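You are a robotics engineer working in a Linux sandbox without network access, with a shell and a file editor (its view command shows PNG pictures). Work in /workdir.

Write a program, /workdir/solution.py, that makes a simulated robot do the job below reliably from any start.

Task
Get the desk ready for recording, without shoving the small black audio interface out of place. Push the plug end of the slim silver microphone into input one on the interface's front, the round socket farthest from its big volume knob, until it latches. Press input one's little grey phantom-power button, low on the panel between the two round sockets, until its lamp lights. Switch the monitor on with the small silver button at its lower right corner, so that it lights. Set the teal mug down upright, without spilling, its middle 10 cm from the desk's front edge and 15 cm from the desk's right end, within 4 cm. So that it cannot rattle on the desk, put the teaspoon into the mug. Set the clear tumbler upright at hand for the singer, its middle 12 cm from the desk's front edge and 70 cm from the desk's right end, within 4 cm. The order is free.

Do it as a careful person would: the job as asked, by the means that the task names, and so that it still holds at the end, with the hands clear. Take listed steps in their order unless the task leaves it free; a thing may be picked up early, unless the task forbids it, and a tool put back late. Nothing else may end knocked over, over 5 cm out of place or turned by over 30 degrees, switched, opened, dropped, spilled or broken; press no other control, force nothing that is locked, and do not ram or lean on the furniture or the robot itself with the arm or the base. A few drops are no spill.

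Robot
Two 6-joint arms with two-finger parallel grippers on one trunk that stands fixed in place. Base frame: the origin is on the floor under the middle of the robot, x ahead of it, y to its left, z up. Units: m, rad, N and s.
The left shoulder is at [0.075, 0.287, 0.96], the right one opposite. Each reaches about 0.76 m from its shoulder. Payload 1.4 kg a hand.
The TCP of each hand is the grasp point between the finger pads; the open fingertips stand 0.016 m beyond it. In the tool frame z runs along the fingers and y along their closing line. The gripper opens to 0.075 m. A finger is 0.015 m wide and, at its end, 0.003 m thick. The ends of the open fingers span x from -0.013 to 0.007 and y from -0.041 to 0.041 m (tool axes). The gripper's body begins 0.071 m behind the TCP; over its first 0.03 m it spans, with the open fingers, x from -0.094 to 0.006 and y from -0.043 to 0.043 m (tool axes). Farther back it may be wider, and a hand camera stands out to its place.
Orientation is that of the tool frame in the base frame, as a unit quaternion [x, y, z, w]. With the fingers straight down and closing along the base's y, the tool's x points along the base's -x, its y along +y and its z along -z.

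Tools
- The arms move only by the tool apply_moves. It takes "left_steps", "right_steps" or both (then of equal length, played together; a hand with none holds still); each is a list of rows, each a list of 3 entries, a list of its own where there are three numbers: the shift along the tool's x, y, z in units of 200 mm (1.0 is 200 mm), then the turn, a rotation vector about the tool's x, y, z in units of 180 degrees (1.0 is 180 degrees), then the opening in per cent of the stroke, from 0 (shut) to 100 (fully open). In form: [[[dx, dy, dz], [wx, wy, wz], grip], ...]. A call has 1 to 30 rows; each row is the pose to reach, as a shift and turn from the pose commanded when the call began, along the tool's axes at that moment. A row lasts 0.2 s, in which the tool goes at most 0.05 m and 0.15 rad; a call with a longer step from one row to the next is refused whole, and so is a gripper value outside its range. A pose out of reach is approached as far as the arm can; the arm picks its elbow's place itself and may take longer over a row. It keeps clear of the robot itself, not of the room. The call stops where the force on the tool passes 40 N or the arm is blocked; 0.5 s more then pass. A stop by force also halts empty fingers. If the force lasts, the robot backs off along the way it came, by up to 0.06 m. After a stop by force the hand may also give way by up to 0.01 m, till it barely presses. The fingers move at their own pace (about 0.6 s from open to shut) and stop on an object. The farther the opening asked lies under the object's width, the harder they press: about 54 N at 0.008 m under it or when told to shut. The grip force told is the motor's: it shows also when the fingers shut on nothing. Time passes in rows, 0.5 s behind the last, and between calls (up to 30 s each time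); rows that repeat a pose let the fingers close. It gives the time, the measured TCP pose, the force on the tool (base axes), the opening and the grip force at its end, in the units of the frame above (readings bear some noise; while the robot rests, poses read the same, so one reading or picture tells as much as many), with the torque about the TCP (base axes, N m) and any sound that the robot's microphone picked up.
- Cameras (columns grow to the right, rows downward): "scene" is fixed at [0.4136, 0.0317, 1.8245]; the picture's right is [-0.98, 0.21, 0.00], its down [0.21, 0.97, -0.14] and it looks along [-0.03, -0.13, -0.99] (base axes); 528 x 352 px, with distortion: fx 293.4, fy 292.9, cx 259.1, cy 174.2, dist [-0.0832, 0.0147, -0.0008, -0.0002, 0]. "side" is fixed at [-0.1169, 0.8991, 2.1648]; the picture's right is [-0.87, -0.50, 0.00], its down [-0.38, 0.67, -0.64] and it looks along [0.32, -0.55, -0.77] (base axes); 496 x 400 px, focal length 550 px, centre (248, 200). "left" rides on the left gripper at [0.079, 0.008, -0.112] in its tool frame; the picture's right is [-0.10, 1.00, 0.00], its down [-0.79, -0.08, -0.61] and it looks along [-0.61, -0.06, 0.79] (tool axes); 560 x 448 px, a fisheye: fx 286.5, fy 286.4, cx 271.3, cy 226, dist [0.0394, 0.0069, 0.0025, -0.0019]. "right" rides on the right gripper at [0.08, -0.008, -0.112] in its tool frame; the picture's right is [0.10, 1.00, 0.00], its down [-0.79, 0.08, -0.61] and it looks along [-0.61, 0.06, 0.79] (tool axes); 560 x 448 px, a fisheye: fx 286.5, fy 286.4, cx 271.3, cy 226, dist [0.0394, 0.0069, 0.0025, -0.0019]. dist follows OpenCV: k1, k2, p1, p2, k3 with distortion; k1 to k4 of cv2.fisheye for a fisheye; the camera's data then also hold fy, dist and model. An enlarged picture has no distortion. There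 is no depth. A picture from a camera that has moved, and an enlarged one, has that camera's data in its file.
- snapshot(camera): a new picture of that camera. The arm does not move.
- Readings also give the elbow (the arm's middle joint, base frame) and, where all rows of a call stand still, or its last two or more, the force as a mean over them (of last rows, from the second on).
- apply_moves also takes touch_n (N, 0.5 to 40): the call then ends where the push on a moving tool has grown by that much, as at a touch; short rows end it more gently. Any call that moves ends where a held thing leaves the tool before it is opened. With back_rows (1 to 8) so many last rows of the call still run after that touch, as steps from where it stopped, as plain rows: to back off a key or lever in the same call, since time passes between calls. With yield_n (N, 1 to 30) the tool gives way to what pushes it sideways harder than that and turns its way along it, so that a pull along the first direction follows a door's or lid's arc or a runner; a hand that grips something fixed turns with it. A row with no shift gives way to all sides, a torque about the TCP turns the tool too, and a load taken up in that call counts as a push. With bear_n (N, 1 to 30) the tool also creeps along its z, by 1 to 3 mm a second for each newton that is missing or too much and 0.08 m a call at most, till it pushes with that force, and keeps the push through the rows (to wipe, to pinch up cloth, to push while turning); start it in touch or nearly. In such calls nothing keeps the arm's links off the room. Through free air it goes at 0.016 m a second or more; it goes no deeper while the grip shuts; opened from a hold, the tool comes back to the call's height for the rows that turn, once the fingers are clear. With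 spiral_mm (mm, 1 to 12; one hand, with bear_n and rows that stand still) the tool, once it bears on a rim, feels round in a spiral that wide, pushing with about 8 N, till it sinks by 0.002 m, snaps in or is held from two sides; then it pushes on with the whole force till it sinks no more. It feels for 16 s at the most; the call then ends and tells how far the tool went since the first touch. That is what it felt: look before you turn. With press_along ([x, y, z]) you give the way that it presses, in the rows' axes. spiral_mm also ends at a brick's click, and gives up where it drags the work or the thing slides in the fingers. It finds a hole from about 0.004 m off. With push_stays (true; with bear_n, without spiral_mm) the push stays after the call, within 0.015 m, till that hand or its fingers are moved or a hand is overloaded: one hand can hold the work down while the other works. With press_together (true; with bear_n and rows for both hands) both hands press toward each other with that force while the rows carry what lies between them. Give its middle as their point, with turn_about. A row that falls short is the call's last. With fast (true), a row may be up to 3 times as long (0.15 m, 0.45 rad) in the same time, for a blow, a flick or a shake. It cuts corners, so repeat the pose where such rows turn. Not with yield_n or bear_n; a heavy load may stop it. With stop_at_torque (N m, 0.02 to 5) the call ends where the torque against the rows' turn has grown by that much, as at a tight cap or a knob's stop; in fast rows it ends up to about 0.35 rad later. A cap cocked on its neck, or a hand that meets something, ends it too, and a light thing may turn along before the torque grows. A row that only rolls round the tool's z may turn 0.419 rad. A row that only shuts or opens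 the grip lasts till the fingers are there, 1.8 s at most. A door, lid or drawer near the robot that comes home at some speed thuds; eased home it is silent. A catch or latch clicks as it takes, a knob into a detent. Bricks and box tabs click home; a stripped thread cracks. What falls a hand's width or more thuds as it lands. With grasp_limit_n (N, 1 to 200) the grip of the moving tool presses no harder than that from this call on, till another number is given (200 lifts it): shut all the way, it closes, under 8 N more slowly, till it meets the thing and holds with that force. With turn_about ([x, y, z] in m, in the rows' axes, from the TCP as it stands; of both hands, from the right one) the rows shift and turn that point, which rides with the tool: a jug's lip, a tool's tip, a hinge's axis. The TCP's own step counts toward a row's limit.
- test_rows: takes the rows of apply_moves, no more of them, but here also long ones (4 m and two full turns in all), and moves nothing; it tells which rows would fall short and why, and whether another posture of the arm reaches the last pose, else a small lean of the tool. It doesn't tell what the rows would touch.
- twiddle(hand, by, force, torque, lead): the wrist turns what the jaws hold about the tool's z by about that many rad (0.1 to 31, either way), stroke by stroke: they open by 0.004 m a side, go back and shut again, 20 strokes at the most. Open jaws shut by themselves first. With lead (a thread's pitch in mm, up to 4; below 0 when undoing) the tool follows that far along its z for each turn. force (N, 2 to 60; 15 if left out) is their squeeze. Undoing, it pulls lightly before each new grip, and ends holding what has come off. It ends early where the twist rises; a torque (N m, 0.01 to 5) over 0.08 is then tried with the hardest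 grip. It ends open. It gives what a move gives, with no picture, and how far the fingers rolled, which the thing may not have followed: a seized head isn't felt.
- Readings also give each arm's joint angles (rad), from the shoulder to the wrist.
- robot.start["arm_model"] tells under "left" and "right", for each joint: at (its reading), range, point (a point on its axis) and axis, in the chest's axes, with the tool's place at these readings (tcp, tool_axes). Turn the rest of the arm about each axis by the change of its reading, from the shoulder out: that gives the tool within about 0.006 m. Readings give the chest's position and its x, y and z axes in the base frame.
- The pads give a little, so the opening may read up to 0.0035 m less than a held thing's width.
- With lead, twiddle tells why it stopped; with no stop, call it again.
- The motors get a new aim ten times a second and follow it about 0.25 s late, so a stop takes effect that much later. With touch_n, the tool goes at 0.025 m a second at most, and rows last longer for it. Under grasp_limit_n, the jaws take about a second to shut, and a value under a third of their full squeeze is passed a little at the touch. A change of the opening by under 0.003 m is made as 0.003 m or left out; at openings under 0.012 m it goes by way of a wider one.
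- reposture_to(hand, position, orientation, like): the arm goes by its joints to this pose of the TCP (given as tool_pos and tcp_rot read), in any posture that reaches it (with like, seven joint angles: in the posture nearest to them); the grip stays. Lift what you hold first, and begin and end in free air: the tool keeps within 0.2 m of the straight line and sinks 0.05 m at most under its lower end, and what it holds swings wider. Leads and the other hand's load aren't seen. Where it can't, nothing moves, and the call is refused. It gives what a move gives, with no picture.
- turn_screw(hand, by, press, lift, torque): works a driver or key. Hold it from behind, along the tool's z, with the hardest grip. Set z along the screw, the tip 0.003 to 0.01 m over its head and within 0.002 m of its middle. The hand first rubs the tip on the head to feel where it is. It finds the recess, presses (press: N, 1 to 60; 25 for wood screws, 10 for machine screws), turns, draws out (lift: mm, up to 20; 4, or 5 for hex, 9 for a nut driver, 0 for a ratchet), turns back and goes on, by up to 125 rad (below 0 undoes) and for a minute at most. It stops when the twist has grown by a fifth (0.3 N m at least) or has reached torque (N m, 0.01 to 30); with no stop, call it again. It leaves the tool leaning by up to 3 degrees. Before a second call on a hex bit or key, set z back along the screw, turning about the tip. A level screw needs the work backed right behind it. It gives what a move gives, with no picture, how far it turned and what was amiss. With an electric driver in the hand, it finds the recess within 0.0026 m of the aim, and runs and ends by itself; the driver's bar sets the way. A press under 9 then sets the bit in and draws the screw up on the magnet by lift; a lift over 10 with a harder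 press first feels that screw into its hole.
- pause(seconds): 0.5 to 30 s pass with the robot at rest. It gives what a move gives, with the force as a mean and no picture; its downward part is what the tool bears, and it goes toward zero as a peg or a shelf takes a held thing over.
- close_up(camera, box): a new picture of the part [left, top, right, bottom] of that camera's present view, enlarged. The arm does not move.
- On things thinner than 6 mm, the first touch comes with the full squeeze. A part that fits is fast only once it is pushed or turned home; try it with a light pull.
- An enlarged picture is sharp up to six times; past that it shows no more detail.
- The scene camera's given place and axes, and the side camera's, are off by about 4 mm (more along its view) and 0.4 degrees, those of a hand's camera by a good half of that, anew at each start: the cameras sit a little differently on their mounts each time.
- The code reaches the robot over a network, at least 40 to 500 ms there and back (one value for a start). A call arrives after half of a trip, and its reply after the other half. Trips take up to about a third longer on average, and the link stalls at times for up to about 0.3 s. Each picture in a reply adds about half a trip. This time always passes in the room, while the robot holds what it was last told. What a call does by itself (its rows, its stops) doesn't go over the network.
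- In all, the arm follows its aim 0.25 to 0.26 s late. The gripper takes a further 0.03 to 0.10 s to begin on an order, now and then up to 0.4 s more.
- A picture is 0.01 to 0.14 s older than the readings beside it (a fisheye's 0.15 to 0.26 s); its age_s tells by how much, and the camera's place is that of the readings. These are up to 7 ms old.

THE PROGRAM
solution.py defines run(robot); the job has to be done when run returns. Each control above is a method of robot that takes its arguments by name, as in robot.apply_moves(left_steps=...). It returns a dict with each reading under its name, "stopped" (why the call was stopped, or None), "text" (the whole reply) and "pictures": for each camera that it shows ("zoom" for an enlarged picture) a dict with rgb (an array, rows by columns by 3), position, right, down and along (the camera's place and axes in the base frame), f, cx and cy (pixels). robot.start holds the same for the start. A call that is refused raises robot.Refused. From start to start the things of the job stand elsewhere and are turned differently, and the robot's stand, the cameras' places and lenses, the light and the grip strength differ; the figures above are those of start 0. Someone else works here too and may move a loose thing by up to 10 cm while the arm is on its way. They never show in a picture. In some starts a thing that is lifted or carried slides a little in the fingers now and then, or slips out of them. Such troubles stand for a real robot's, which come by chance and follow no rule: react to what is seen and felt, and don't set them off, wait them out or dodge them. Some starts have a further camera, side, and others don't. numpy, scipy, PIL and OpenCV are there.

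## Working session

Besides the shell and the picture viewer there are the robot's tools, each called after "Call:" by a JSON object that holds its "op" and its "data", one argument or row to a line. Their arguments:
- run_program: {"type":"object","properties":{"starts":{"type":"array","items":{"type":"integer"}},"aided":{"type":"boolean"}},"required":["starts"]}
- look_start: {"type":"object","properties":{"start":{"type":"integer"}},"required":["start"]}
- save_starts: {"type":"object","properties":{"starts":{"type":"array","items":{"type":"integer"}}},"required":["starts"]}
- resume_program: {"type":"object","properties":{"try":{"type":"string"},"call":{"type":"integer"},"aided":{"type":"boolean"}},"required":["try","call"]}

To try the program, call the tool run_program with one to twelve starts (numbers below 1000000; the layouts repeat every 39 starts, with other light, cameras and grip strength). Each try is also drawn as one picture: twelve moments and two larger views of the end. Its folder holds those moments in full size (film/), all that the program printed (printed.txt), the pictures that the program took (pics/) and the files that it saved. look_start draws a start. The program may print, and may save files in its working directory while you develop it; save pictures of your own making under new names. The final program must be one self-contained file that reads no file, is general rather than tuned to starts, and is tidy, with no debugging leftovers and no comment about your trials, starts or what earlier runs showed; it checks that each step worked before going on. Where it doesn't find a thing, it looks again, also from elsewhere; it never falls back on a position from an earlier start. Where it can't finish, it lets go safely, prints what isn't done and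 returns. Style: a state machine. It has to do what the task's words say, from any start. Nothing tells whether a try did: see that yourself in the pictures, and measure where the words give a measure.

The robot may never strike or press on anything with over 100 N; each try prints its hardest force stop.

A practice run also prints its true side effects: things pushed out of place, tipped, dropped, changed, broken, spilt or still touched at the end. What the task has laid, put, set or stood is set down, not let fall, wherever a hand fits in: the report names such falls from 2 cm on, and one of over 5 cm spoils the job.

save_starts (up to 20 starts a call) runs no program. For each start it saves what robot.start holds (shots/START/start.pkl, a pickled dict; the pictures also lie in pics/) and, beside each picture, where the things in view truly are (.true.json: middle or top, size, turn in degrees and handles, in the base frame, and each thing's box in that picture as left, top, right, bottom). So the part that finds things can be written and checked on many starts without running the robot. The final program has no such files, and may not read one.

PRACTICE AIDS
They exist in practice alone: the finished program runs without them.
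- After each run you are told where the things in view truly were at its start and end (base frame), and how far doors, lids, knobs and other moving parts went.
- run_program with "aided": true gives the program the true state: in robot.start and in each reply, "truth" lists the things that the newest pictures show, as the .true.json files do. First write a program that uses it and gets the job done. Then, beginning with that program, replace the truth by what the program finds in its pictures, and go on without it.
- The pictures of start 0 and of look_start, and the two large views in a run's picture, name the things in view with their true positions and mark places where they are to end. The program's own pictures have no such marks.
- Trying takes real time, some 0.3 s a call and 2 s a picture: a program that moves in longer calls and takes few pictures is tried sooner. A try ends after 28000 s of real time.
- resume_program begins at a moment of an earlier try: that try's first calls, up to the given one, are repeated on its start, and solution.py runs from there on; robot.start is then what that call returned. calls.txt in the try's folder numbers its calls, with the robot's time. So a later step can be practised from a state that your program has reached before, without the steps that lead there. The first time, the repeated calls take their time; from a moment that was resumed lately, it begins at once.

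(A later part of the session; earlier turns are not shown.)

Call:
{"op": "run_program", "data": {
  "starts": [0],
  "aided": true
}}

```text
start 0: the program ran to its end; ended at 103 s after 67 calls; force stops 1, the hardest at 40 N; side effects: interface is still touched; picture: runs/014_start0/film.png
truly, at the start (base frame, m): audio interface middle [0.555, -0.057, 0.761], turned -84.0 degrees; mug middle [0.394, -0.339, 0.775], turned 103.0 degrees; desk front top [0.385, 0.25, 0.728], turned -90.0 degrees; teaspoon middle [0.336, -0.147, 0.735], turned 14.0 degrees; tumbler middle [0.449, 0.307, 0.774], turned -91.0 degrees; condenser microphone middle [0.332, 0.2, 0.738], turned -90.0 degrees; input one gain knob middle [0.48, 0.003, 0.78], turned to 0.0 degrees (shut 0.0, open 270.0); input two gain knob middle [0.484, -0.04, 0.781], turned to 0.0 degrees (shut 0.0, open 270.0); monitor mix knob middle [0.487, -0.059, 0.78], turned to 135.0 degrees (shut 0.0, open 270.0); main volume knob middle [0.492, -0.129, 0.776], turned to 45.0 degrees (shut 0.0, open 270.0); memory card middle [0.546, 0.182, 0.729], turned -78.0 degrees; headphone volume knob middle [0.497, -0.158, 0.783], turned to 0.0 degrees (shut 0.0, open 270.0); headphone plug middle [0.502, -0.158, 0.755], turned -84.0 degrees
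truly, at the end (base frame, m): audio interface middle [0.554, -0.053, 0.751], turned -87.0 degrees; input one phantom power button middle [0.485, 0.011, 0.741], slid to -0.0 (shut 0.0, open 0.002); monitor power button middle [0.721, 0.135, 0.868], slid to -0.0 (shut 0.0, open 0.002); mug middle [0.394, -0.339, 0.775], turned 103.0 degrees; desk front top [0.385, 0.25, 0.728], turned -90.0 degrees; teaspoon middle [0.336, -0.147, 0.735], turned 14.0 degrees; tumbler middle [0.449, 0.307, 0.774], turned -91.0 degrees; condenser microphone middle [0.392, 0.024, 0.739], turned -86.0 degrees; input two release tab middle [0.482, -0.011, 0.767], turned to -0.0 degrees (shut 0.0, open 30.0); input one gain knob middle [0.48, 0.011, 0.759], turned to 0.0 degrees (shut 0.0, open 270.0); input one release tab middle [0.48, 0.032, 0.766], turned to -0.0 degrees (shut 0.0, open 30.0); input two gain knob middle [0.482, -0.032, 0.76], turned to 0.0 degrees (shut 0.0, open 270.0); input two phantom power button middle [0.487, -0.032, 0.742], slid to -0.0 (shut 0.0, open 0.002); monitor mix knob middle [0.484, -0.051, 0.759], turned to 135.0 degrees (shut 0.0, open 270.0); main volume knob middle [0.486, -0.122, 0.754], turned to 45.0 degrees (shut 0.0, open 270.0); headphone volume knob middle [0.488, -0.151, 0.762], turned to 0.0 degrees (shut 0.0, open 270.0)
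truly, parts that move: input one gain knob turns from 0 (shut) to 270 (open) degrees: 0 at the start, 0 to 0 on the way, 0 at the end; input two gain knob turns from 0 (shut) to 270 (open) degrees: 0 at the start, 0 to 0 on the way, 0 at the end; monitor mix knob turns from 0 (shut) to 270 (open) degrees: 135 at the start, 135 to 135 on the way, 135 at the end; main volume knob turns from 0 (shut) to 270 (open) degrees: 45 at the start, 45 to 45 on the way, 45 at the end; headphone volume knob turns from 0 (shut) to 270 (open) degrees: 0 at the start, 0 to 0 on the way, 0 at the end; right speaker power switch turns from -11 (shut) to 11 (open) degrees: -11 at the start, -11 to -11 on the way, -11 at the end; enter key slides from 0 (shut) to 2 (open) mm: -0 at the start, -0 to -0 on the way, -0 at the end; keypad plus key slides from 0 (shut) to 2 (open) mm: -0 at the start, -0 to -0 on the way, -0 at the end
left cam [ 0.4437 -2.1554 -1.5557]
touch [ 5.7  1.7 -0.8] [-1.86 -1.49  0.9 ]
2 None [ 4.6  2.4 -2.4] [-8.38 -4.05  1.29]
3 None [ 2.4  3.4 -4.1] [-2.07 -1.3   2.96]
4 None [-0.9  4.7 -7.5] [-1.12 -0.71  3.27]
6 None [-2.   5.2 -8.1] [0.51 0.28 7.05]
9 None [-2.3  5.  -8.9] [-4.03 -2.27  8.92]
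14 None [ -3.4   4.1 -10.3] [-2.36 -1.75 13.79]
20 None [ -6.2   2.4 -12.9] [-4.37 -2.26 19.43]
([0.55, -0.054, 0.762], -85.0, 90)
mic [0.4146 0.1994 0.7339] 0.9685534591194969
mic [0.4151 0.2006 0.734 ] 0.9588235294117647
miss [-0.5417 -0.1027 -0.379 ]
0.0184
in hand [ 0.6254 -0.1252 -1.3172] [ 0.0454 -0.5463 -0.43  ] 0.9235294117647059
[-0.0446  0.0005  0.0407] [[-0.5672 -0.0972  0.8178]
 [-0.182   0.9832 -0.0094]
 [-0.8032 -0.1542 -0.5754]]
  rel up,left,out [ 7.06  0.75 46.09] [ 0.2  0.4 -4.3] 0.89 [-2.3  1.8  2. ] [0.55, -0.053, 0.762] [0.349, 0.017, 0.761] 
  rel up,left,out [ 0.55 -1.09 18.93] [-0.3 -0.3  0.8] 0.9 [-1.7  2.1  2.2] [0.55, -0.053, 0.762] [0.377, 0.017, 0.754] 
  rel up,left,out [ 1.74 -2.31  9.85] [-0.4 -0.3  0.4] 0.9 [-1.4  1.1  2.1] [0.55, -0.053, 0.762] [0.386, 0.017, 0.755] 
  rel up,left,out [0.09 0.99 4.06] [ 0.6  0.1 -0.4] 0.91 [-1.6  1.1  3.1] [0.55, -0.053, 0.762] [0.392, 0.02, 0.753] 
  rel up,left,out [-0.59 -0.35  3.92] [-0.5  0.1 -0. ] 0.91 [-1.3  0.9  1.7] [0.55, -0.053, 0.762] [0.391, 0.02, 0.753] 
  rel up,left,out [ 1.27 -0.17  4.95] [ 0.1 -0.2 -0. ] 0.9 [-1.3  0.5  2. ] [0.55, -0.053, 0.762] [0.391, 0.02, 0.754] 
  rel up,left,out [ 0.25 -1.13 -1.76] [ 0.1 -0.1  0.2] 0.9 [-1.7  1.1  2.9] [0.55, -0.053, 0.762] [0.398, 0.02, 0.753] 
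3 None
  rel up,left,out [ 0.05 -1.02 -2.46] [-0.1 -0.1  0. ] 0.9 [-2.8  1.2  6.1] [0.55, -0.053, 0.762] [0.399, 0.02, 0.753] 
6 None
  rel up,left,out [ 0.07 -1.05 -2.5 ] [-0.3  0.1 -0.4] 0.91 [-3.2  1.7  9.7] [0.55, -0.053, 0.762] [0.399, 0.02, 0.753] 
9 stopped in row 5 (right hand): the force on the tool passed its limit at 40 N (the readings are from after the stop); the commanded pose is now the measured one
  rel up,left,out [-2.63  0.71  5.06] [2.4 0.7 5.1] 0.92 [-0.6 -0.3 -0. ] [0.554, -0.053, 0.751] [0.4, 0.025, 0.75] 
  rel up,left,out [ 0.48 -0.5   0.7 ] [ 2.5 -0.3  5.4] 0.91 [-2.3  1.7  3.4] [0.554, -0.053, 0.751] [0.403, 0.024, 0.752] 
  rel up,left,out [-13.3    1.33  16.65] [1.9 2.9 4.3] 0.92 [-0.2  2.  -0.9] [0.554, -0.053, 0.751] [0.388, 0.026, 0.743]
```

```bash
cd /workdir && ls && wc -l src/*.py dev/*.py
```

```text
dev
pics
runs
shots
solution.py
src
start0
tools
view
  140 src/10_geometry.py
  202 src/20_arm.py
  175 src/30_faces.py
   38 src/32_fingers.py
  100 src/34_outlines.py
   23 dev/a2.py
   12 dev/a3.py
   16 dev/a4.py
   30 dev/c1.py
  135 dev/core.py
   18 dev/e1.py
   42 dev/e10.py
   23 dev/e2.py
   30 dev/e3.py
   37 dev/e4.py
   28 dev/e5.py
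   19 dev/e6.py
   66 dev/e7.py
   35 dev/e8.py
   19 dev/e9.py
   40 dev/env.py
   18 dev/ft.py
   10 dev/ft2.py
   16 dev/ft3.py
   17 dev/jl.py
   21 dev/lay.py
   28 dev/logger.py
    7 dev/m1.py
   19 dev/mon.py
   11 dev/mt.py
   25 dev/pan0.py
   52 dev/pan1.py
   61 dev/pan2.py
   11 dev/pm.py
   14 dev/pt.py
   19 dev/reach.py
   17 dev/reach2.py
    8 dev/t.py
 1582 total
```

```bash
cd /workdir && cat src/10_geometry.py src/20_arm.py
```

```text
import cv2
import numpy as np
from scipy.optimize import least_squares
from scipy.spatial.transform import Rotation

# ---------------------------------------------------------------- geometry

EX, EY, EZ = np.eye(3)


def unit(v):
    v = np.asarray(v, float)
    return v / np.maximum(np.linalg.norm(v, axis=-1, keepdims=True), 1e-12)


def turn(vector):
    """Rotation matrix of a rotation vector."""
    return cv2.Rodrigues(np.asarray(vector, float))[0]


def turn_of(matrix):
    """Rotation vector of a rotation matrix."""
    return Rotation.from_matrix(matrix).as_rotvec()


def squared_up(matrix):
    u, _, vt = np.linalg.svd(matrix)
    return u @ vt


def heading(angle):
    return np.array([np.cos(angle), np.sin(angle), 0.0])


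def bearing(v):
    return float(np.arctan2(v[1], v[0]))


def wrap(angle):
    return (angle + np.pi) % (2 * np.pi) - np.pi


def flat_distance(a, b):
    return float(np.hypot(a[0] - b[0], a[1] - b[1]))


def tool_turn(yaw, pitch, roll=0.0):
    """Fingers down, leant forward by pitch, swung by yaw and rolled about their length."""
    return turn(EZ * yaw) @ turn(-EY * pitch) @ np.diag([-1.0, 1.0, -1.0]) @ turn(EZ * roll)


class Pose:
    """A rigid transform: place p and axes R (as columns)."""

    def __init__(self, p, R):
        self.p, self.R = np.array(p, float), np.array(R, float)

    def __call__(self, points):
        return np.asarray(points, float) @ self.R.T + self.p

    def __matmul__(self, other):
        return Pose(self(other.p), self.R @ other.R)

    def inverse(self):
        return Pose(-self.p @ self.R, self.R.T)

    def shifted(self, shift):
        return Pose(self.p + shift, self.R)

    def nudged(self, change):
        """Shifted by change[:3] and turned about its own origin by change[3:], in outer axes."""
        return Pose(self.p + change[:3], turn(change[3:]) @ self.R)

    def toward(self, other, share):
        swing = turn_of(other.R @ self.R.T)
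        return self.nudged(np.r_[other.p - self.p, swing] * share)

    def gap(self, other):
        """Distance and angle to another pose."""
        return np.linalg.norm(other.p - self.p), np.linalg.norm(turn_of(other.R @ self.R.T))


class Picture:
    """A picture with its camera; place, if given, replaces the camera's stated place."""

    def __init__(self, data, place=None):
        axes = squared_up(np.array([data["right"], data["down"], data["along"]], float).T)
        self.pose = Pose(data["position"] if place is None else place, axes)
        self.rgb = np.ascontiguousarray(data["rgb"])
        self.size = np.array(self.rgb.shape[1::-1])
        self.focal = np.array([data["f"], data.get("fy", data["f"])], float)
        self.centre = np.array([data["cx"], data["cy"]], float) - 0.5
        self.model, self.dist = data.get("model"), data.get("dist")

    def _distort(self, q):
        if self.model == "fisheye":
            r = np.hypot(q[..., 0], q[..., 1]) + 1e-12
            t = np.arctan2(r, q[..., 2])
            bend = np.polyval(np.r_[self.dist[::-1], 1.0], np.minimum(t * t, 2.0))
            return q[..., :2] * (t * bend / r)[..., None]
        xy = q[..., :2] / np.maximum(q[..., 2:], 1e-3)
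        if self.model is None:
            return xy
        k1, k2, p1, p2, k3 = self.dist
        x, y = xy[..., 0], xy[..., 1]
        r2 = np.minimum(x * x + y * y, 2.0)
        gain = 1 + r2 * (k1 + r2 * (k2 + r2 * k3))
        return np.stack([x * gain + 2 * p1 * x * y + p2 * (r2 + 2 * x * x),
                         y * gain + 2 * p2 * x * y + p1 * (r2 + 2 * y * y)], -1)

    def pixel(self, points):
        q = (np.asarray(points, float) - self.pose.p) @ self.pose.R
        return self._distort(q) * self.focal + self.centre

    def ray(self, pixels):
        want = (np.asarray(pixels, float) - self.centre) / self.focal
        guess = want.copy()
        for _ in range(12):
            r = np.linalg.norm(guess, axis=-1, keepdims=True)
            if self.model == "fisheye":
                q = np.concatenate([guess * np.sinc(r / np.pi), np.cos(r)], -1)
            else:
                q = np.concatenate([guess, np.ones_like(r)], -1)
            guess = guess + want - self._distort(q)
        return unit(q) @ self.pose.R.T

    def on_plane(self, pixels, point, normal=EZ):
        rays = self.ray(pixels)
        return self.pose.p + rays * (np.dot(point - self.pose.p, normal) / (rays @ normal))[..., None]

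    def holds(self, pixels, margin=1.0):
        return np.all((pixels >= margin) & (pixels <= self.size - 1 - margin), axis=-1)

    def sample(self, pixels, image=None):
        """The picture's values, or another layer's, at a 2-D array of pixels."""
        pixels = np.asarray(pixels, np.float32)
        return cv2.remap(self.rgb if image is None else image, pixels[..., 0], pixels[..., 1],
                         cv2.INTER_LINEAR, borderMode=cv2.BORDER_REPLICATE)


# ---------------------------------------------------------------- arms

JOINTS = [0, 1, 3, 4, 5, 6]
STIFFNESS = np.array([80.0, 80.0, 80.0, 10.0, 10.0, 10.0])       # N m / rad
FRICTION_LAG = np.array([3.0, 13.0, 8.0, 6.0, 6.0, 4.0]) * 1e-3  # rad a sliding joint trails by
STROKE = 0.075
ROW_TIME = 0.2


class Setback(Exception):
    """A step did not work out; the state machine decides what comes next."""


class Chain:
    """Forward and inverse kinematics of one arm."""

    def __init__(self, model, chest):
        self.rest = np.array(model["at"])[JOINTS]
        self.low, self.high = np.array(model["range"])[JOINTS].T
        self.points = chest(np.array(model["point"])[JOINTS])
        self.axes = unit(np.array(model["axis"])[JOINTS]) @ chest.R.T
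        self.tool = chest @ Pose(model["tcp"], squared_up(np.array(model["tool_axes"]).T))
        self.base = self.points[0]

    def links(self, q):
        """The tool's pose, and a point on and the direction of each joint's axis."""
        R, t, points, axes = np.eye(3), np.zeros(3), [], []
        for point, axis, angle in zip(self.points, self.axes, q - self.rest):
            points.append(R @ point + t)
            axes.append(R @ axis)
            R = R @ turn(axis * angle)
            t = points[-1] - R @ point
        return Pose(t, R) @ self.tool, np.array(points), np.array(axes)

    def forward(self, q):
        return self.links(q)[0]

    def give(self, q, force, at):
        """How far the joints' aims must lead for the tool to push with force at a point."""
        _, points, axes = self.links(q)
        return np.cross(axes, at - points) @ force / STIFFNESS

    def solve(self, pose, seed=None, margin=0.0):
        """Joint angles for a pose, or None where the arm cannot take it."""
        if seed is None:
            swing = (bearing(pose.p - self.base) - bearing(self.tool.p - self.base)) * self.axes[0, 2]
            seed = np.array([self.rest[0] + swing, 0.6, 1.5, 0.5, 1.57, 0.0])
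        q = np.array(seed, float)
        for _ in range(40):
            tool, points, axes = self.links(q)
            miss = np.r_[pose.p - tool.p, 0.2 * turn_of(pose.R @ tool.R.T)]
            if miss @ miss < 1e-10:
                return q
            jac = np.vstack([np.cross(axes, tool.p - points).T, 0.2 * axes.T])
            step = jac.T @ np.linalg.solve(jac @ jac.T + 1e-5 * np.eye(6), miss)
            q = np.clip(q + step * min(1.0, 0.4 / np.abs(step).max()), self.low + margin, self.high - margin)
        return q if miss @ miss < 1e-6 else None


class Arm:
    """One arm. It keeps track of the commanded pose, which the soft joints trail."""

    def __init__(self, rig, side):
        self.rig, self.side = rig, side
        self.sign = 1.0 if side == "left" else -1.0
        start = rig.reply
        chest = Pose(start["chest position"], squared_up(np.array(start["chest axes"]).T))
        self.chain = Chain(start["arm_model"][side], chest)
        self.aim = self.pose
        self.opening = self.width
        self.sliding = np.zeros(6)          # the way each joint last slid
        self.mount = self.pose.inverse() @ Picture(start["pictures"][side]).pose

    def reading(self, name):
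        return self.rig.reply[f"{self.side}_{name}"]

    @property
    def pose(self):
        return Pose(self.reading("tool_pos"), Rotation.from_quat(self.reading("tcp_rot")).as_matrix())

    @property
    def width(self):
        return float(self.reading("gripper_width"))

    @property
    def force(self):
        return np.array(self.rig.reply.get(f"{self.side}_mean force", self.reading("wrist_force")), float)

    @property
    def joints(self):
        read = np.array(self.reading("joint angles"))[JOINTS]
        solved = self.chain.solve(self.pose, read)
        return read if solved is None or np.abs(solved - read).max() > 0.02 else solved

    def solve(self, pose, seed=None):
        q = self.chain.solve(pose, self.joints if seed is None else seed)
        if q is None:
            q = self.chain.solve(pose)
        if q is None:
            raise Setback(f"the {self.side} arm cannot reach {np.round(pose.p, 2)}")
        return q

    def play(self, poses, **options):
        """Command one pose a row. Tells why the arm stopped early, or None."""
        before = self.joints
        stopped = None
        for first in range(0, len(poses), 30):
            chunk = poses[first:first + 30]
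            back = self.aim.inverse()
            grip = float(np.clip(100 * self.opening / STROKE, 0, 100))
            rows = [[(step.p / 0.2).tolist(), (turn_of(step.R) / np.pi).tolist(), grip]
                    for step in (back @ pose for pose in chunk)]
            stopped = self.rig.call("apply_moves", **{f"{self.side}_steps": rows}, **options)["stopped"]
            self.aim = self.pose if stopped else chunk[-1]
            if stopped:
                break
        moved = self.joints - before
        self.sliding = np.where(np.abs(moved) > 0.003, np.sign(moved), self.sliding) * (not stopped)
        return stopped

    def run(self, path, speed, spin=0.55, rest=0, **options):
        """Follow a dense list of poses from the commanded one on, easing in and out."""
        path = [self.aim] + list(path)
        times = [max(d / speed, a / spin) for d, a in (u.gap(v) for u, v in zip(path, path[1:]))]
        clock = np.r_[0.0, np.cumsum(np.maximum(times, 1e-6))]
        ramp = 2 if clock[-1] > 3 * ROW_TIME else 0
        pace = np.convolve(np.ones(int(np.ceil(clock[-1] / ROW_TIME))), np.ones(ramp + 1))
        poses = []
        for place in np.interp(np.cumsum(pace) / pace.sum() * clock[-1], clock, np.arange(len(path))):
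            i = min(int(place), len(path) - 2)
            poses.append(path[i].toward(path[i + 1], place - i))
        return self.play(poses + poses[-1:] * rest, **options)

    def glide(self, *poses, speed=0.15, **options):
        """Straight lines through free air."""
        stopped = self.run(poses, speed, **options)
        if stopped:
            raise Setback(f"the {self.side} arm was stopped on its way")

    def joint_path(self, start, end):
        count = int(np.abs(end - start).max() / 0.08) + 1
        return [self.chain.forward(start + (end - start) * (i + 1) / count) for i in range(count)]

    def lead(self):
        """How far the joints' aims lie ahead of the joints."""
        q = self.joints
        aim = self.chain.solve(self.aim, q)
        return np.zeros(6) if aim is None else aim - q

    def step_to(self, pose, speed=0.05, **options):
        """A short, exact move: the present lead is kept, and friction is allowed for."""
        q = self.joints
        target = self.solve(pose, q)
        way = np.where(np.abs(target - q) > 0.002, np.sign(target - q), self.sliding)
        aim = target + self.lead() + (way - self.sliding) * FRICTION_LAG
        self.glide(self.chain.forward(np.clip(aim, self.chain.low, self.chain.high)), speed=speed, **options)
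        self.sliding = way

    def grip(self, opening, **options):
        self.opening = opening
        self.play([self.aim] * 2, **options)


class Rig:
    """The robot: its last readings, both arms and the cameras."""

    def __init__(self, robot):
        self.robot, self.reply = robot, robot.start
        self.left, self.right = Arm(self, "left"), Arm(self, "right")
        self.arms = {"left": self.left, "right": self.right}

    def call(self, name, **arguments):
        reply = getattr(self.robot, name)(**arguments)
        if "left_tool_pos" in reply:
            self.reply = reply
        return reply

    def lens(self, camera):
        """A camera as it stands now, for working out where things will show."""
        lens = Picture(self.robot.start["pictures"][camera])
        if camera in self.arms:
            lens.pose = self.arms[camera].pose @ self.arms[camera].mount
        return lens

    def _picture(self, camera, data):
        return Picture(data, self.lens(camera).pose.p if camera in self.arms else None)

    def snapshot(self, camera):
        return self._picture(camera, self.call("snapshot", camera=camera)["pictures"][camera])

    def close_up(self, camera, points, radius=0.0):
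        """An enlarged picture that takes in these points and so much room around them."""
        lens = self.lens(camera)
        around = np.vstack([lens.pose.R.T[:2], -lens.pose.R.T[:2]]) * radius
        pixels = lens.pixel(np.reshape(points, (-1, 1, 3)) + around).reshape(-1, 2)
        low, high = np.maximum(pixels.min(0), 0), np.minimum(pixels.max(0), lens.size)
        if np.any(high - low < 8):
            raise Setback(f"the {camera} camera does not cover {np.round(np.mean(np.atleast_2d(points), 0), 2)}")
        box = [int(v) for v in np.r_[np.floor(low), np.ceil(high)]]
        return self._picture(camera, self.call("close_up", camera=camera, box=box)["pictures"]["zoom"])
```

```bash
cd /workdir && cat src/30_faces.py src/32_fingers.py src/34_outlines.py
```

```text
# ---------------------------------------------------------------- flat faces with controls
# A face's axes: x to the right, y up, z out of it. Its marks are given in millimetres.

GRAIN = 5.0                                       # pixels a millimetre in a mark's stamp


def lattice(half_width, half_height, grain):
    """Millimetre coordinates of a patch's pixels, top row first."""
    x, y = (np.arange(-round(h * grain), round(h * grain) + 1) / grain for h in (half_width, half_height))
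    return np.meshgrid(x, -y)


def flattened(picture, plane, half_width, half_height, grain, layer=None):
    """What the picture shows on a plane's x-y axes, and where it shows anything."""
    x, y = lattice(half_width, half_height, grain)
    pixels = picture.pixel(plane(np.stack([x, y, 0 * x], -1) / 1000))
    return picture.sample(pixels, layer), picture.holds(pixels)


def best_match(image, stamp):
    """Score of a stamp's best place in an image, and that place (right, up) from the middle."""
    scores = cv2.matchTemplate(image, stamp, cv2.TM_CCOEFF_NORMED)
    _, score, _, (col, row) = cv2.minMaxLoc(scores)
    if not (0 < row < scores.shape[0] - 1 and 0 < col < scores.shape[1] - 1):
        return 0.0, np.zeros(2)
    across, down = scores[row, col - 1:col + 2], scores[row - 1:row + 2, col]
    fine = [0.5 * (s[0] - s[2]) / min(s[0] - 2 * s[1] + s[2], -1e-6) for s in (across, down)]
    return score, (np.array([col, row]) + fine - (np.array(scores.shape[::-1]) - 1) / 2) * [1, -1]


def lettering(text, width, height):
    ink = cv2.putText(np.zeros((90, 500), np.uint8), text, (10, 60), cv2.FONT_HERSHEY_SIMPLEX, 1.5, 255, 7)
    left, top, w, h = cv2.boundingRect(ink)
    x, y = lattice(width / 2 + 1, height / 2 + 1, GRAIN)
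    cols, rows = left + (w - 1) * (0.5 + x / width), top + (h - 1) * (0.5 - y / height)
    soft = cv2.GaussianBlur(ink.astype(np.float32) / 255, (0, 0), 3.0)
    return cv2.remap(soft, cols.astype(np.float32), rows.astype(np.float32), cv2.INTER_LINEAR)


def drawn(half_width, half_height, shade, grain=GRAIN):
    """A stamp from a function of x and y."""
    shape = lattice(half_width, half_height, grain)[0].shape
    x, y = ((np.arange(3 * n) - (3 * n - 1) / 2) / (3 * grain) for n in shape[::-1])
    fine = cv2.GaussianBlur(shade(*np.meshgrid(x, -y)).astype(np.float32), (0, 0), 3.0)
    return cv2.resize(fine, shape[::-1], interpolation=cv2.INTER_AREA)


def block(x, y, width, height):
    return (np.abs(x) < width / 2) & (np.abs(y) < height / 2)


class Face:
    """Finds a flat face by its marks. Subclasses give name, marks, enough (of them), middle, sketch and ink."""

    SKETCH_GRAIN = 1.5

    def roughly(self, picture, guess, reach, scales):
        """Slide, spin and scale the face's sketch over the picture; the likeliest poses, best first."""
        grain, middle = self.SKETCH_GRAIN, np.array(self.middle) / 1000
        half = np.array(self.sketch.shape[::-1]) / 2 / grain + reach
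        flat, seen = flattened(picture, guess.shifted(guess.R @ middle), *half, grain)
        ink = cv2.GaussianBlur(self.ink(flat).astype(np.float32) * seen, (0, 0), 1.2)
        centre, trials = (np.array(ink.shape[::-1]) - 1) / 2, []
        for spin in range(-9, 10, 3):
            for scale in scales:
                warp = cv2.getRotationMatrix2D(tuple(centre), -spin, 1 / scale)
                score, place = best_match(cv2.warpAffine(ink, warp, ink.shape[::-1]), self.sketch)
                trials.append((score, np.radians(spin), scale, *place))
        for _, spin, scale, right, up in sorted(trials, reverse=True)[:6]:
            R = guess.R @ turn(EZ * spin)
            apparent = guess(middle) + R @ [right, up, 0] * scale / grain / 1000
            yield Pose(picture.pose.p + (apparent - picture.pose.p) / scale - R @ middle, R)

    def sightings(self, picture, pose, reach):
        """The marks that the picture shows near where they should be, with their pixels."""
        grey = np.sqrt(picture.rgb.min(2).astype(np.float32))
        found = {}
        for name, (place, stamp) in self.marks.items():
            plane = Pose(pose(np.array(place) / 1000), pose.R)
            half = (np.array(stamp.shape[::-1]) - 1) / 2 / GRAIN + reach
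            patch, seen = flattened(picture, plane, *half, GRAIN, grey)
            score, offset = best_match(patch, stamp)
            if score > 0.62 and seen.mean() > 0.9 and patch.std() > 0.4:
                found[name] = picture.pixel(plane(np.r_[offset / GRAIN / 1000, 0]))
        return found

    def exactly(self, picture, pose, axes, play):
        """Refine a pose that is good to a few millimetres; None if the marks do not bear it out."""
        for reach in (4.0, 2.0, 1.2):
            found = self.sightings(picture, pose, reach)
            if len(found) < self.enough:
                return None
            places = np.array([self.marks[name][0] for name in found]) / 1000
            pixels = np.array(list(found.values()))
            per_mm = picture.focal[0] / np.linalg.norm(pose.p - picture.pose.p) / 1000

            def misses(change):
                moved = pose.nudged(change)
                off = (picture.pixel(moved(places)) - pixels) / max(0.1 * per_mm, 0.3)
                return np.r_[off.ravel(), turn_of(moved.R @ axes.T) / play]

            change = least_squares(misses, np.zeros(6), x_scale=[1e-3] * 3 + [0.02] * 3, loss="soft_l1").x
            good = np.linalg.norm(misses(change)[:-3].reshape(-1, 2), axis=1) < 4
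            pose = pose.nudged(change)
        return pose if good.sum() >= self.enough and np.ptp(places[good, 0]) > 0.03 else None

    def find(self, picture, guess, reach=25, spread=0.15, play=0.05):
        """The face's pose; the guess may be off by reach (mm), spread (of its distance) and play (rad)."""
        scales = np.exp(np.linspace(-spread, spread, 2 * int(np.ceil(spread / 0.07)) + 1))
        for rough in self.roughly(picture, guess, reach, scales):
            pose = self.exactly(picture, rough, guess.R, play)
            if pose is not None:
                return pose
        raise Setback(f"{self.name} is not in sight")


class Panel(Face):
    """The interface's front. The origin is the middle of socket one."""

    name = "the interface's panel"
    middle, enough = (40, 0, 0), 4
    button = np.array([0.0210, -0.0093, 0.0024])
    rim = np.array([0.0, 0.0, 0.0011])

    def __init__(self):
        self.marks = {"maker": ((83.78, -13.73, 0), lettering("Ampelvo", 18.0, 4.0)),
                      "mix": ((82.83, -4.28, 0), lettering("MIX", 6.6, 2.6))}
        for number, a in ((1, 0.0), (2, 43.0)):
            self.marks.update({
                f"mic {number}": ((a - 7.44, -16.32, 0), lettering("MIC", 7.1, 2.7)),
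                f"line {number}": ((a + 4.86, -16.35, 0), lettering(f"LINE {number}", 11.2, 2.7)),
                f"volts {number}": ((a + 19.72, -16.39, 0), lettering("48V", 6.7, 2.7)),
                f"gain {number}": ((a + 19.83, 17.03, 0), lettering("GAIN", 8.0, 2.6)),
                f"button {number}": ((a + 21.04, -9.33, 2.4), drawn(5.5, 4, lambda x, y: block(x, y, 8, 5))),
                f"tab {number}": ((a + 0.08, 16.28, 5.7), drawn(6, 5, lambda x, y: block(x, y, 8.6, 7))),
                f"socket {number}": ((a, 3.0, 1.1), drawn(10, 7, lambda x, y: np.hypot(x, y + 3) > 8.8))})
        self.sketch = drawn(60, 21, self.print_at, self.SKETCH_GRAIN)

    def print_at(self, x, y):
        flat = [(place, np.array(stamp.shape[::-1]) / GRAIN - 2.5) for place, stamp in self.marks.values()
                if place[2] == 0 or place[2] == 1000 * self.button[2]]
        return sum(block(x + self.middle[0] - place[0], y - place[1], *size) for place, size in flat)

    @staticmethod
    def ink(flat):
        return cv2.morphologyEx(flat.min(2), cv2.MORPH_TOPHAT, np.ones((11, 11), np.uint8))


class Bezel(Face):
    """The right end of the monitor's pale lower rim. The origin is the foot of its button."""

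    name = "the monitor's button"
    middle, enough = (5, 0, 0), 3
    button = np.array([0.0, 0.0, 0.0028])
    lamp = np.array([-0.0233, -0.0008, 0.0])

    def __init__(self):
        self.marks = {"button": ((0, 0, 1.7), drawn(7.5, 5, lambda x, y: ~block(x, y, 10.4, 6.8))),
                      "lamp": ((-23.3, -0.8, 0), drawn(3.5, 3.5, lambda x, y: np.hypot(x, y) > 1.5)),
                      "upper corner": ((41.76, 5.9, 0), drawn(2, 2, lambda x, y: (x < 0) & (y < 0))),
                      "lower corner": ((41.76, -6.1, 0), drawn(2, 2, lambda x, y: (x < 0) & (y > 0)))}
        self.sketch = drawn(44, 12, self.shade_at, self.SKETCH_GRAIN)

    def shade_at(self, x, y):
        x = x + self.middle[0]
        return ((x < 42) & (np.abs(y) < 6)) - 0.8 * block(x, y, 11, 7) - 0.8 * (np.hypot(x + 23, y + 1) < 1.5)

    @staticmethod
    def ink(flat):
        return flat.min(2)


PANEL, BEZEL = Panel(), Bezel()


# ---------------------------------------------------------------- fingers

TIP = np.array([0.0, 0.0, 0.016])                 # middle of the shut fingers' ends, in tool axes
FINGER = np.array([[x, y, z] for z, xs, ys in ((16, (-5, 4.5), (0.4, 3.3)), (-9, (-28, 5.2), (0.4, 7.6)))
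                   for x in xs for y in ys]) / 1000          # the end of one finger, from its inner face


def facing(picture, point, across):
    """A plane through a point that faces the camera."""
    z = unit(picture.pose.p - point)
    x = unit(across - z * (z @ across))
    return Pose(point, np.c_[x, np.cross(z, x), z])


def camera_offset(picture, tool, width):
    """How far the hand's camera sits from its stated place (tool axes), by where the fingertips show."""
    grain, places, rays = 4.0, [], []
    rgb = picture.rgb.astype(np.float32)
    layers = [np.sqrt(rgb.sum(2)), (rgb[..., 0] - rgb[..., 2]) / (rgb.sum(2) + 30)]
    for side in (-1, 1):
        corners = tool((FINGER + [0, width / 2, 0]) * [1, side, 1])
        plane = facing(picture, tool([0.005, side * (width / 2 + 0.0014), 0.013]), tool.R[:, 1])
        shadow = plane.inverse()(picture.on_plane(picture.pixel(corners), plane.p, plane.R[:, 2]))
        hull = cv2.convexHull((shadow[:, :2] * 1000).astype(np.float32), clockwise=False)[:, 0]
        edges = list(zip(hull, np.roll(hull, -1, 0) - hull))
        stamp = drawn(7, 5, lambda x, y: ~np.all([d[0] * (y - a[1]) > d[1] * (x - a[0]) for a, d in edges], 0), grain)
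        score, offset = max((best_match(flattened(picture, plane, 15, 13, grain, layer)[0], stamp)
                             for layer in layers), key=lambda match: match[0])
        if score < 0.88:
            return None
        places.append(plane.p)
        rays.append(picture.ray(picture.pixel(plane(np.r_[offset / grain / 1000, 0]))))
    across = [np.eye(3) - np.outer(ray, ray) for ray in rays]
    camera = np.linalg.solve(sum(across), sum(m @ p for m, p in zip(across, places)))
    offset = (camera - picture.pose.p) @ tool.R
    return offset if np.linalg.norm(offset) < 0.012 else None


# ---------------------------------------------------------------- things known by their outlines
# An edge is (points, way across it, what changes that way), in the thing's own axes.

ANY = np.zeros(3)
BRIGHTER, WARMER, LESS_TEAL = np.eye(3)


def tints(rgb):
    """Brightness, orange as against grey, and red as against blue-green."""
    rgb = rgb.astype(np.float32)
    red, green, blue = np.moveaxis(rgb, -1, 0)
    total = red + green + blue + 45
    return np.stack([np.log(total), 4 * (red - blue) / total, 2 * (2 * red - green - blue) / total], -1)


def trace(picture, guess, edges_of, play, reaches):
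    """Pull a thing's edges onto those in the picture.

    play holds how far the guess may be off along and about the thing's own axes; reaches (m) how far
    edges are sought in each round. Gives the pose and the share of the edges that lie on the picture's.
    """
    layers = cv2.GaussianBlur(tints(picture.rgb), (0, 0), 0.7)
    pose, share, play = guess, 0.0, np.asarray(play, float)
    for reach in reaches:
        edges = edges_of(pose.inverse()(picture.pose.p))
        points = np.vstack([line for line, _, _ in edges])
        along = np.vstack([unit(np.gradient(line, axis=0)) for line, _, _ in edges])
        across = np.vstack([np.broadcast_to(way, line.shape) for line, way, _ in edges])
        sense = np.vstack([np.broadcast_to(change, line.shape) for line, _, change in edges])
        pixels = picture.pixel(pose(points))
        tangent = unit(picture.pixel(pose(points + 1e-4 * along)) - pixels)
        normal = tangent[:, ::-1] * [1, -1]
        normal *= np.sign(np.sum(normal * (picture.pixel(pose(points + 1e-4 * across)) - pixels), 1))[:, None]
        per_m = picture.focal[0] / np.median(np.linalg.norm(pose(points) - picture.pose.p, axis=1))
        span = max(int(reach * per_m), 3)
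        steps = np.arange(-span - 1, span + 2)
        line = pixels[:, None] + normal[:, None] * steps[:, None]
        profile = sum(picture.sample(line + side * tangent[:, None], layers) for side in (-3, -1.5, 0, 1.5, 3)) / 5
        slope = profile[:, 2:] - profile[:, :-2]
        strength = np.where(sense.any(1)[:, None], np.einsum("nsc,nc->ns", slope, sense), np.linalg.norm(slope, axis=2))
        best = np.argmax(strength * (1 - 0.4 * (steps[1:-1] / span) ** 2), 1).clip(1, 2 * span - 1)
        before, peak, after = (strength[np.arange(len(best)), best + k] for k in (-1, 0, 1))
        offset = best - span + np.clip(0.5 * (before - after) / np.minimum(before - 2 * peak + after, -1e-6), -1, 1)
        seen = picture.holds(pixels, 2)
        use = seen & (peak > 0.04)
        if use.sum() < 12:
            return guess, 0.0
        found, blur = pixels + normal * offset[:, None], max(0.5, span / 6)

        def placed(change):
            return guess @ Pose(change[:3], turn(change[3:]))

        def misses(scaled):
            off = np.sum((picture.pixel(placed(scaled * play)(points[use])) - found[use]) * normal[use], 1)
            return np.r_[np.sign(off) * np.sqrt(np.log1p((off / blur) ** 2)) / 2, scaled]

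        now = guess.inverse() @ pose
        pose = placed(least_squares(misses, np.r_[now.p, turn_of(now.R)] / play, max_nfev=15).x * play)
        off = np.abs(np.sum((picture.pixel(pose(points)) - found) * normal, 1))
        share = np.sum(use & (off < max(1.0, 0.0005 * per_m))) / max(seen.sum(), 0.6 * len(seen))
    return pose, share


def arc(radius, first, last, count):
    """Points of a circle about the z axis, and their outward directions."""
    angles = np.linspace(first, last, count)
    out = np.stack([np.cos(angles), np.sin(angles), 0 * angles], 1)
    return out * radius, out


def flanks(eye, heights, radii):
    """The two lines where a body of revolution about z turns away from the eye."""
    distance = np.hypot(eye[0], eye[1])
    slope = np.gradient(radii, heights)
    half = np.arccos(np.clip((radii + slope * (eye[2] - heights)) / distance, -1, 1))
    for side in (-1, 1):
        angles = bearing(eye) + side * half
        out = np.stack([np.cos(angles), np.sin(angles), 0 * angles], 1)
        yield out * radii[:, None] + np.outer(heights, EZ), out


# The microphone's z axis runs from the end of its plug back to its head; x points to its latch slot.
MIC_LENGTH, MIC_RADIUS = 0.160, 0.010


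def mic_edges(eye):
    edges, facing_eye = [], bearing(eye)
    for first, last in ((0.014, 0.031), (0.046, 0.086), (0.090, 0.116), (0.120, 0.145)):
        heights = np.arange(first, last, 0.002)
        radii = np.interp(heights, [0.088, 0.118], [MIC_RADIUS, 0.0066])
        edges += [(line, out, ANY) for line, out in flanks(eye, heights, radii)]
    ring = arc(MIC_RADIUS, facing_eye - 1.0, facing_eye + 1.0, 16)[0]
    edges += [(ring + 0.032 * EZ, -EZ, BRIGHTER), (ring + 0.044 * EZ, EZ, BRIGHTER)]
    for side in (-1, 1):
        edges.append((np.linspace([0.01, side * 0.003, 0.018], [0.01, side * 0.003, 0.024], 8), side * EY, BRIGHTER))
        edges.append((np.linspace([0.01, -0.002, 0.021 + side * 0.005], [0.01, 0.002, 0.021 + side * 0.005], 5),
                      side * EZ, BRIGHTER))
    return edges
```

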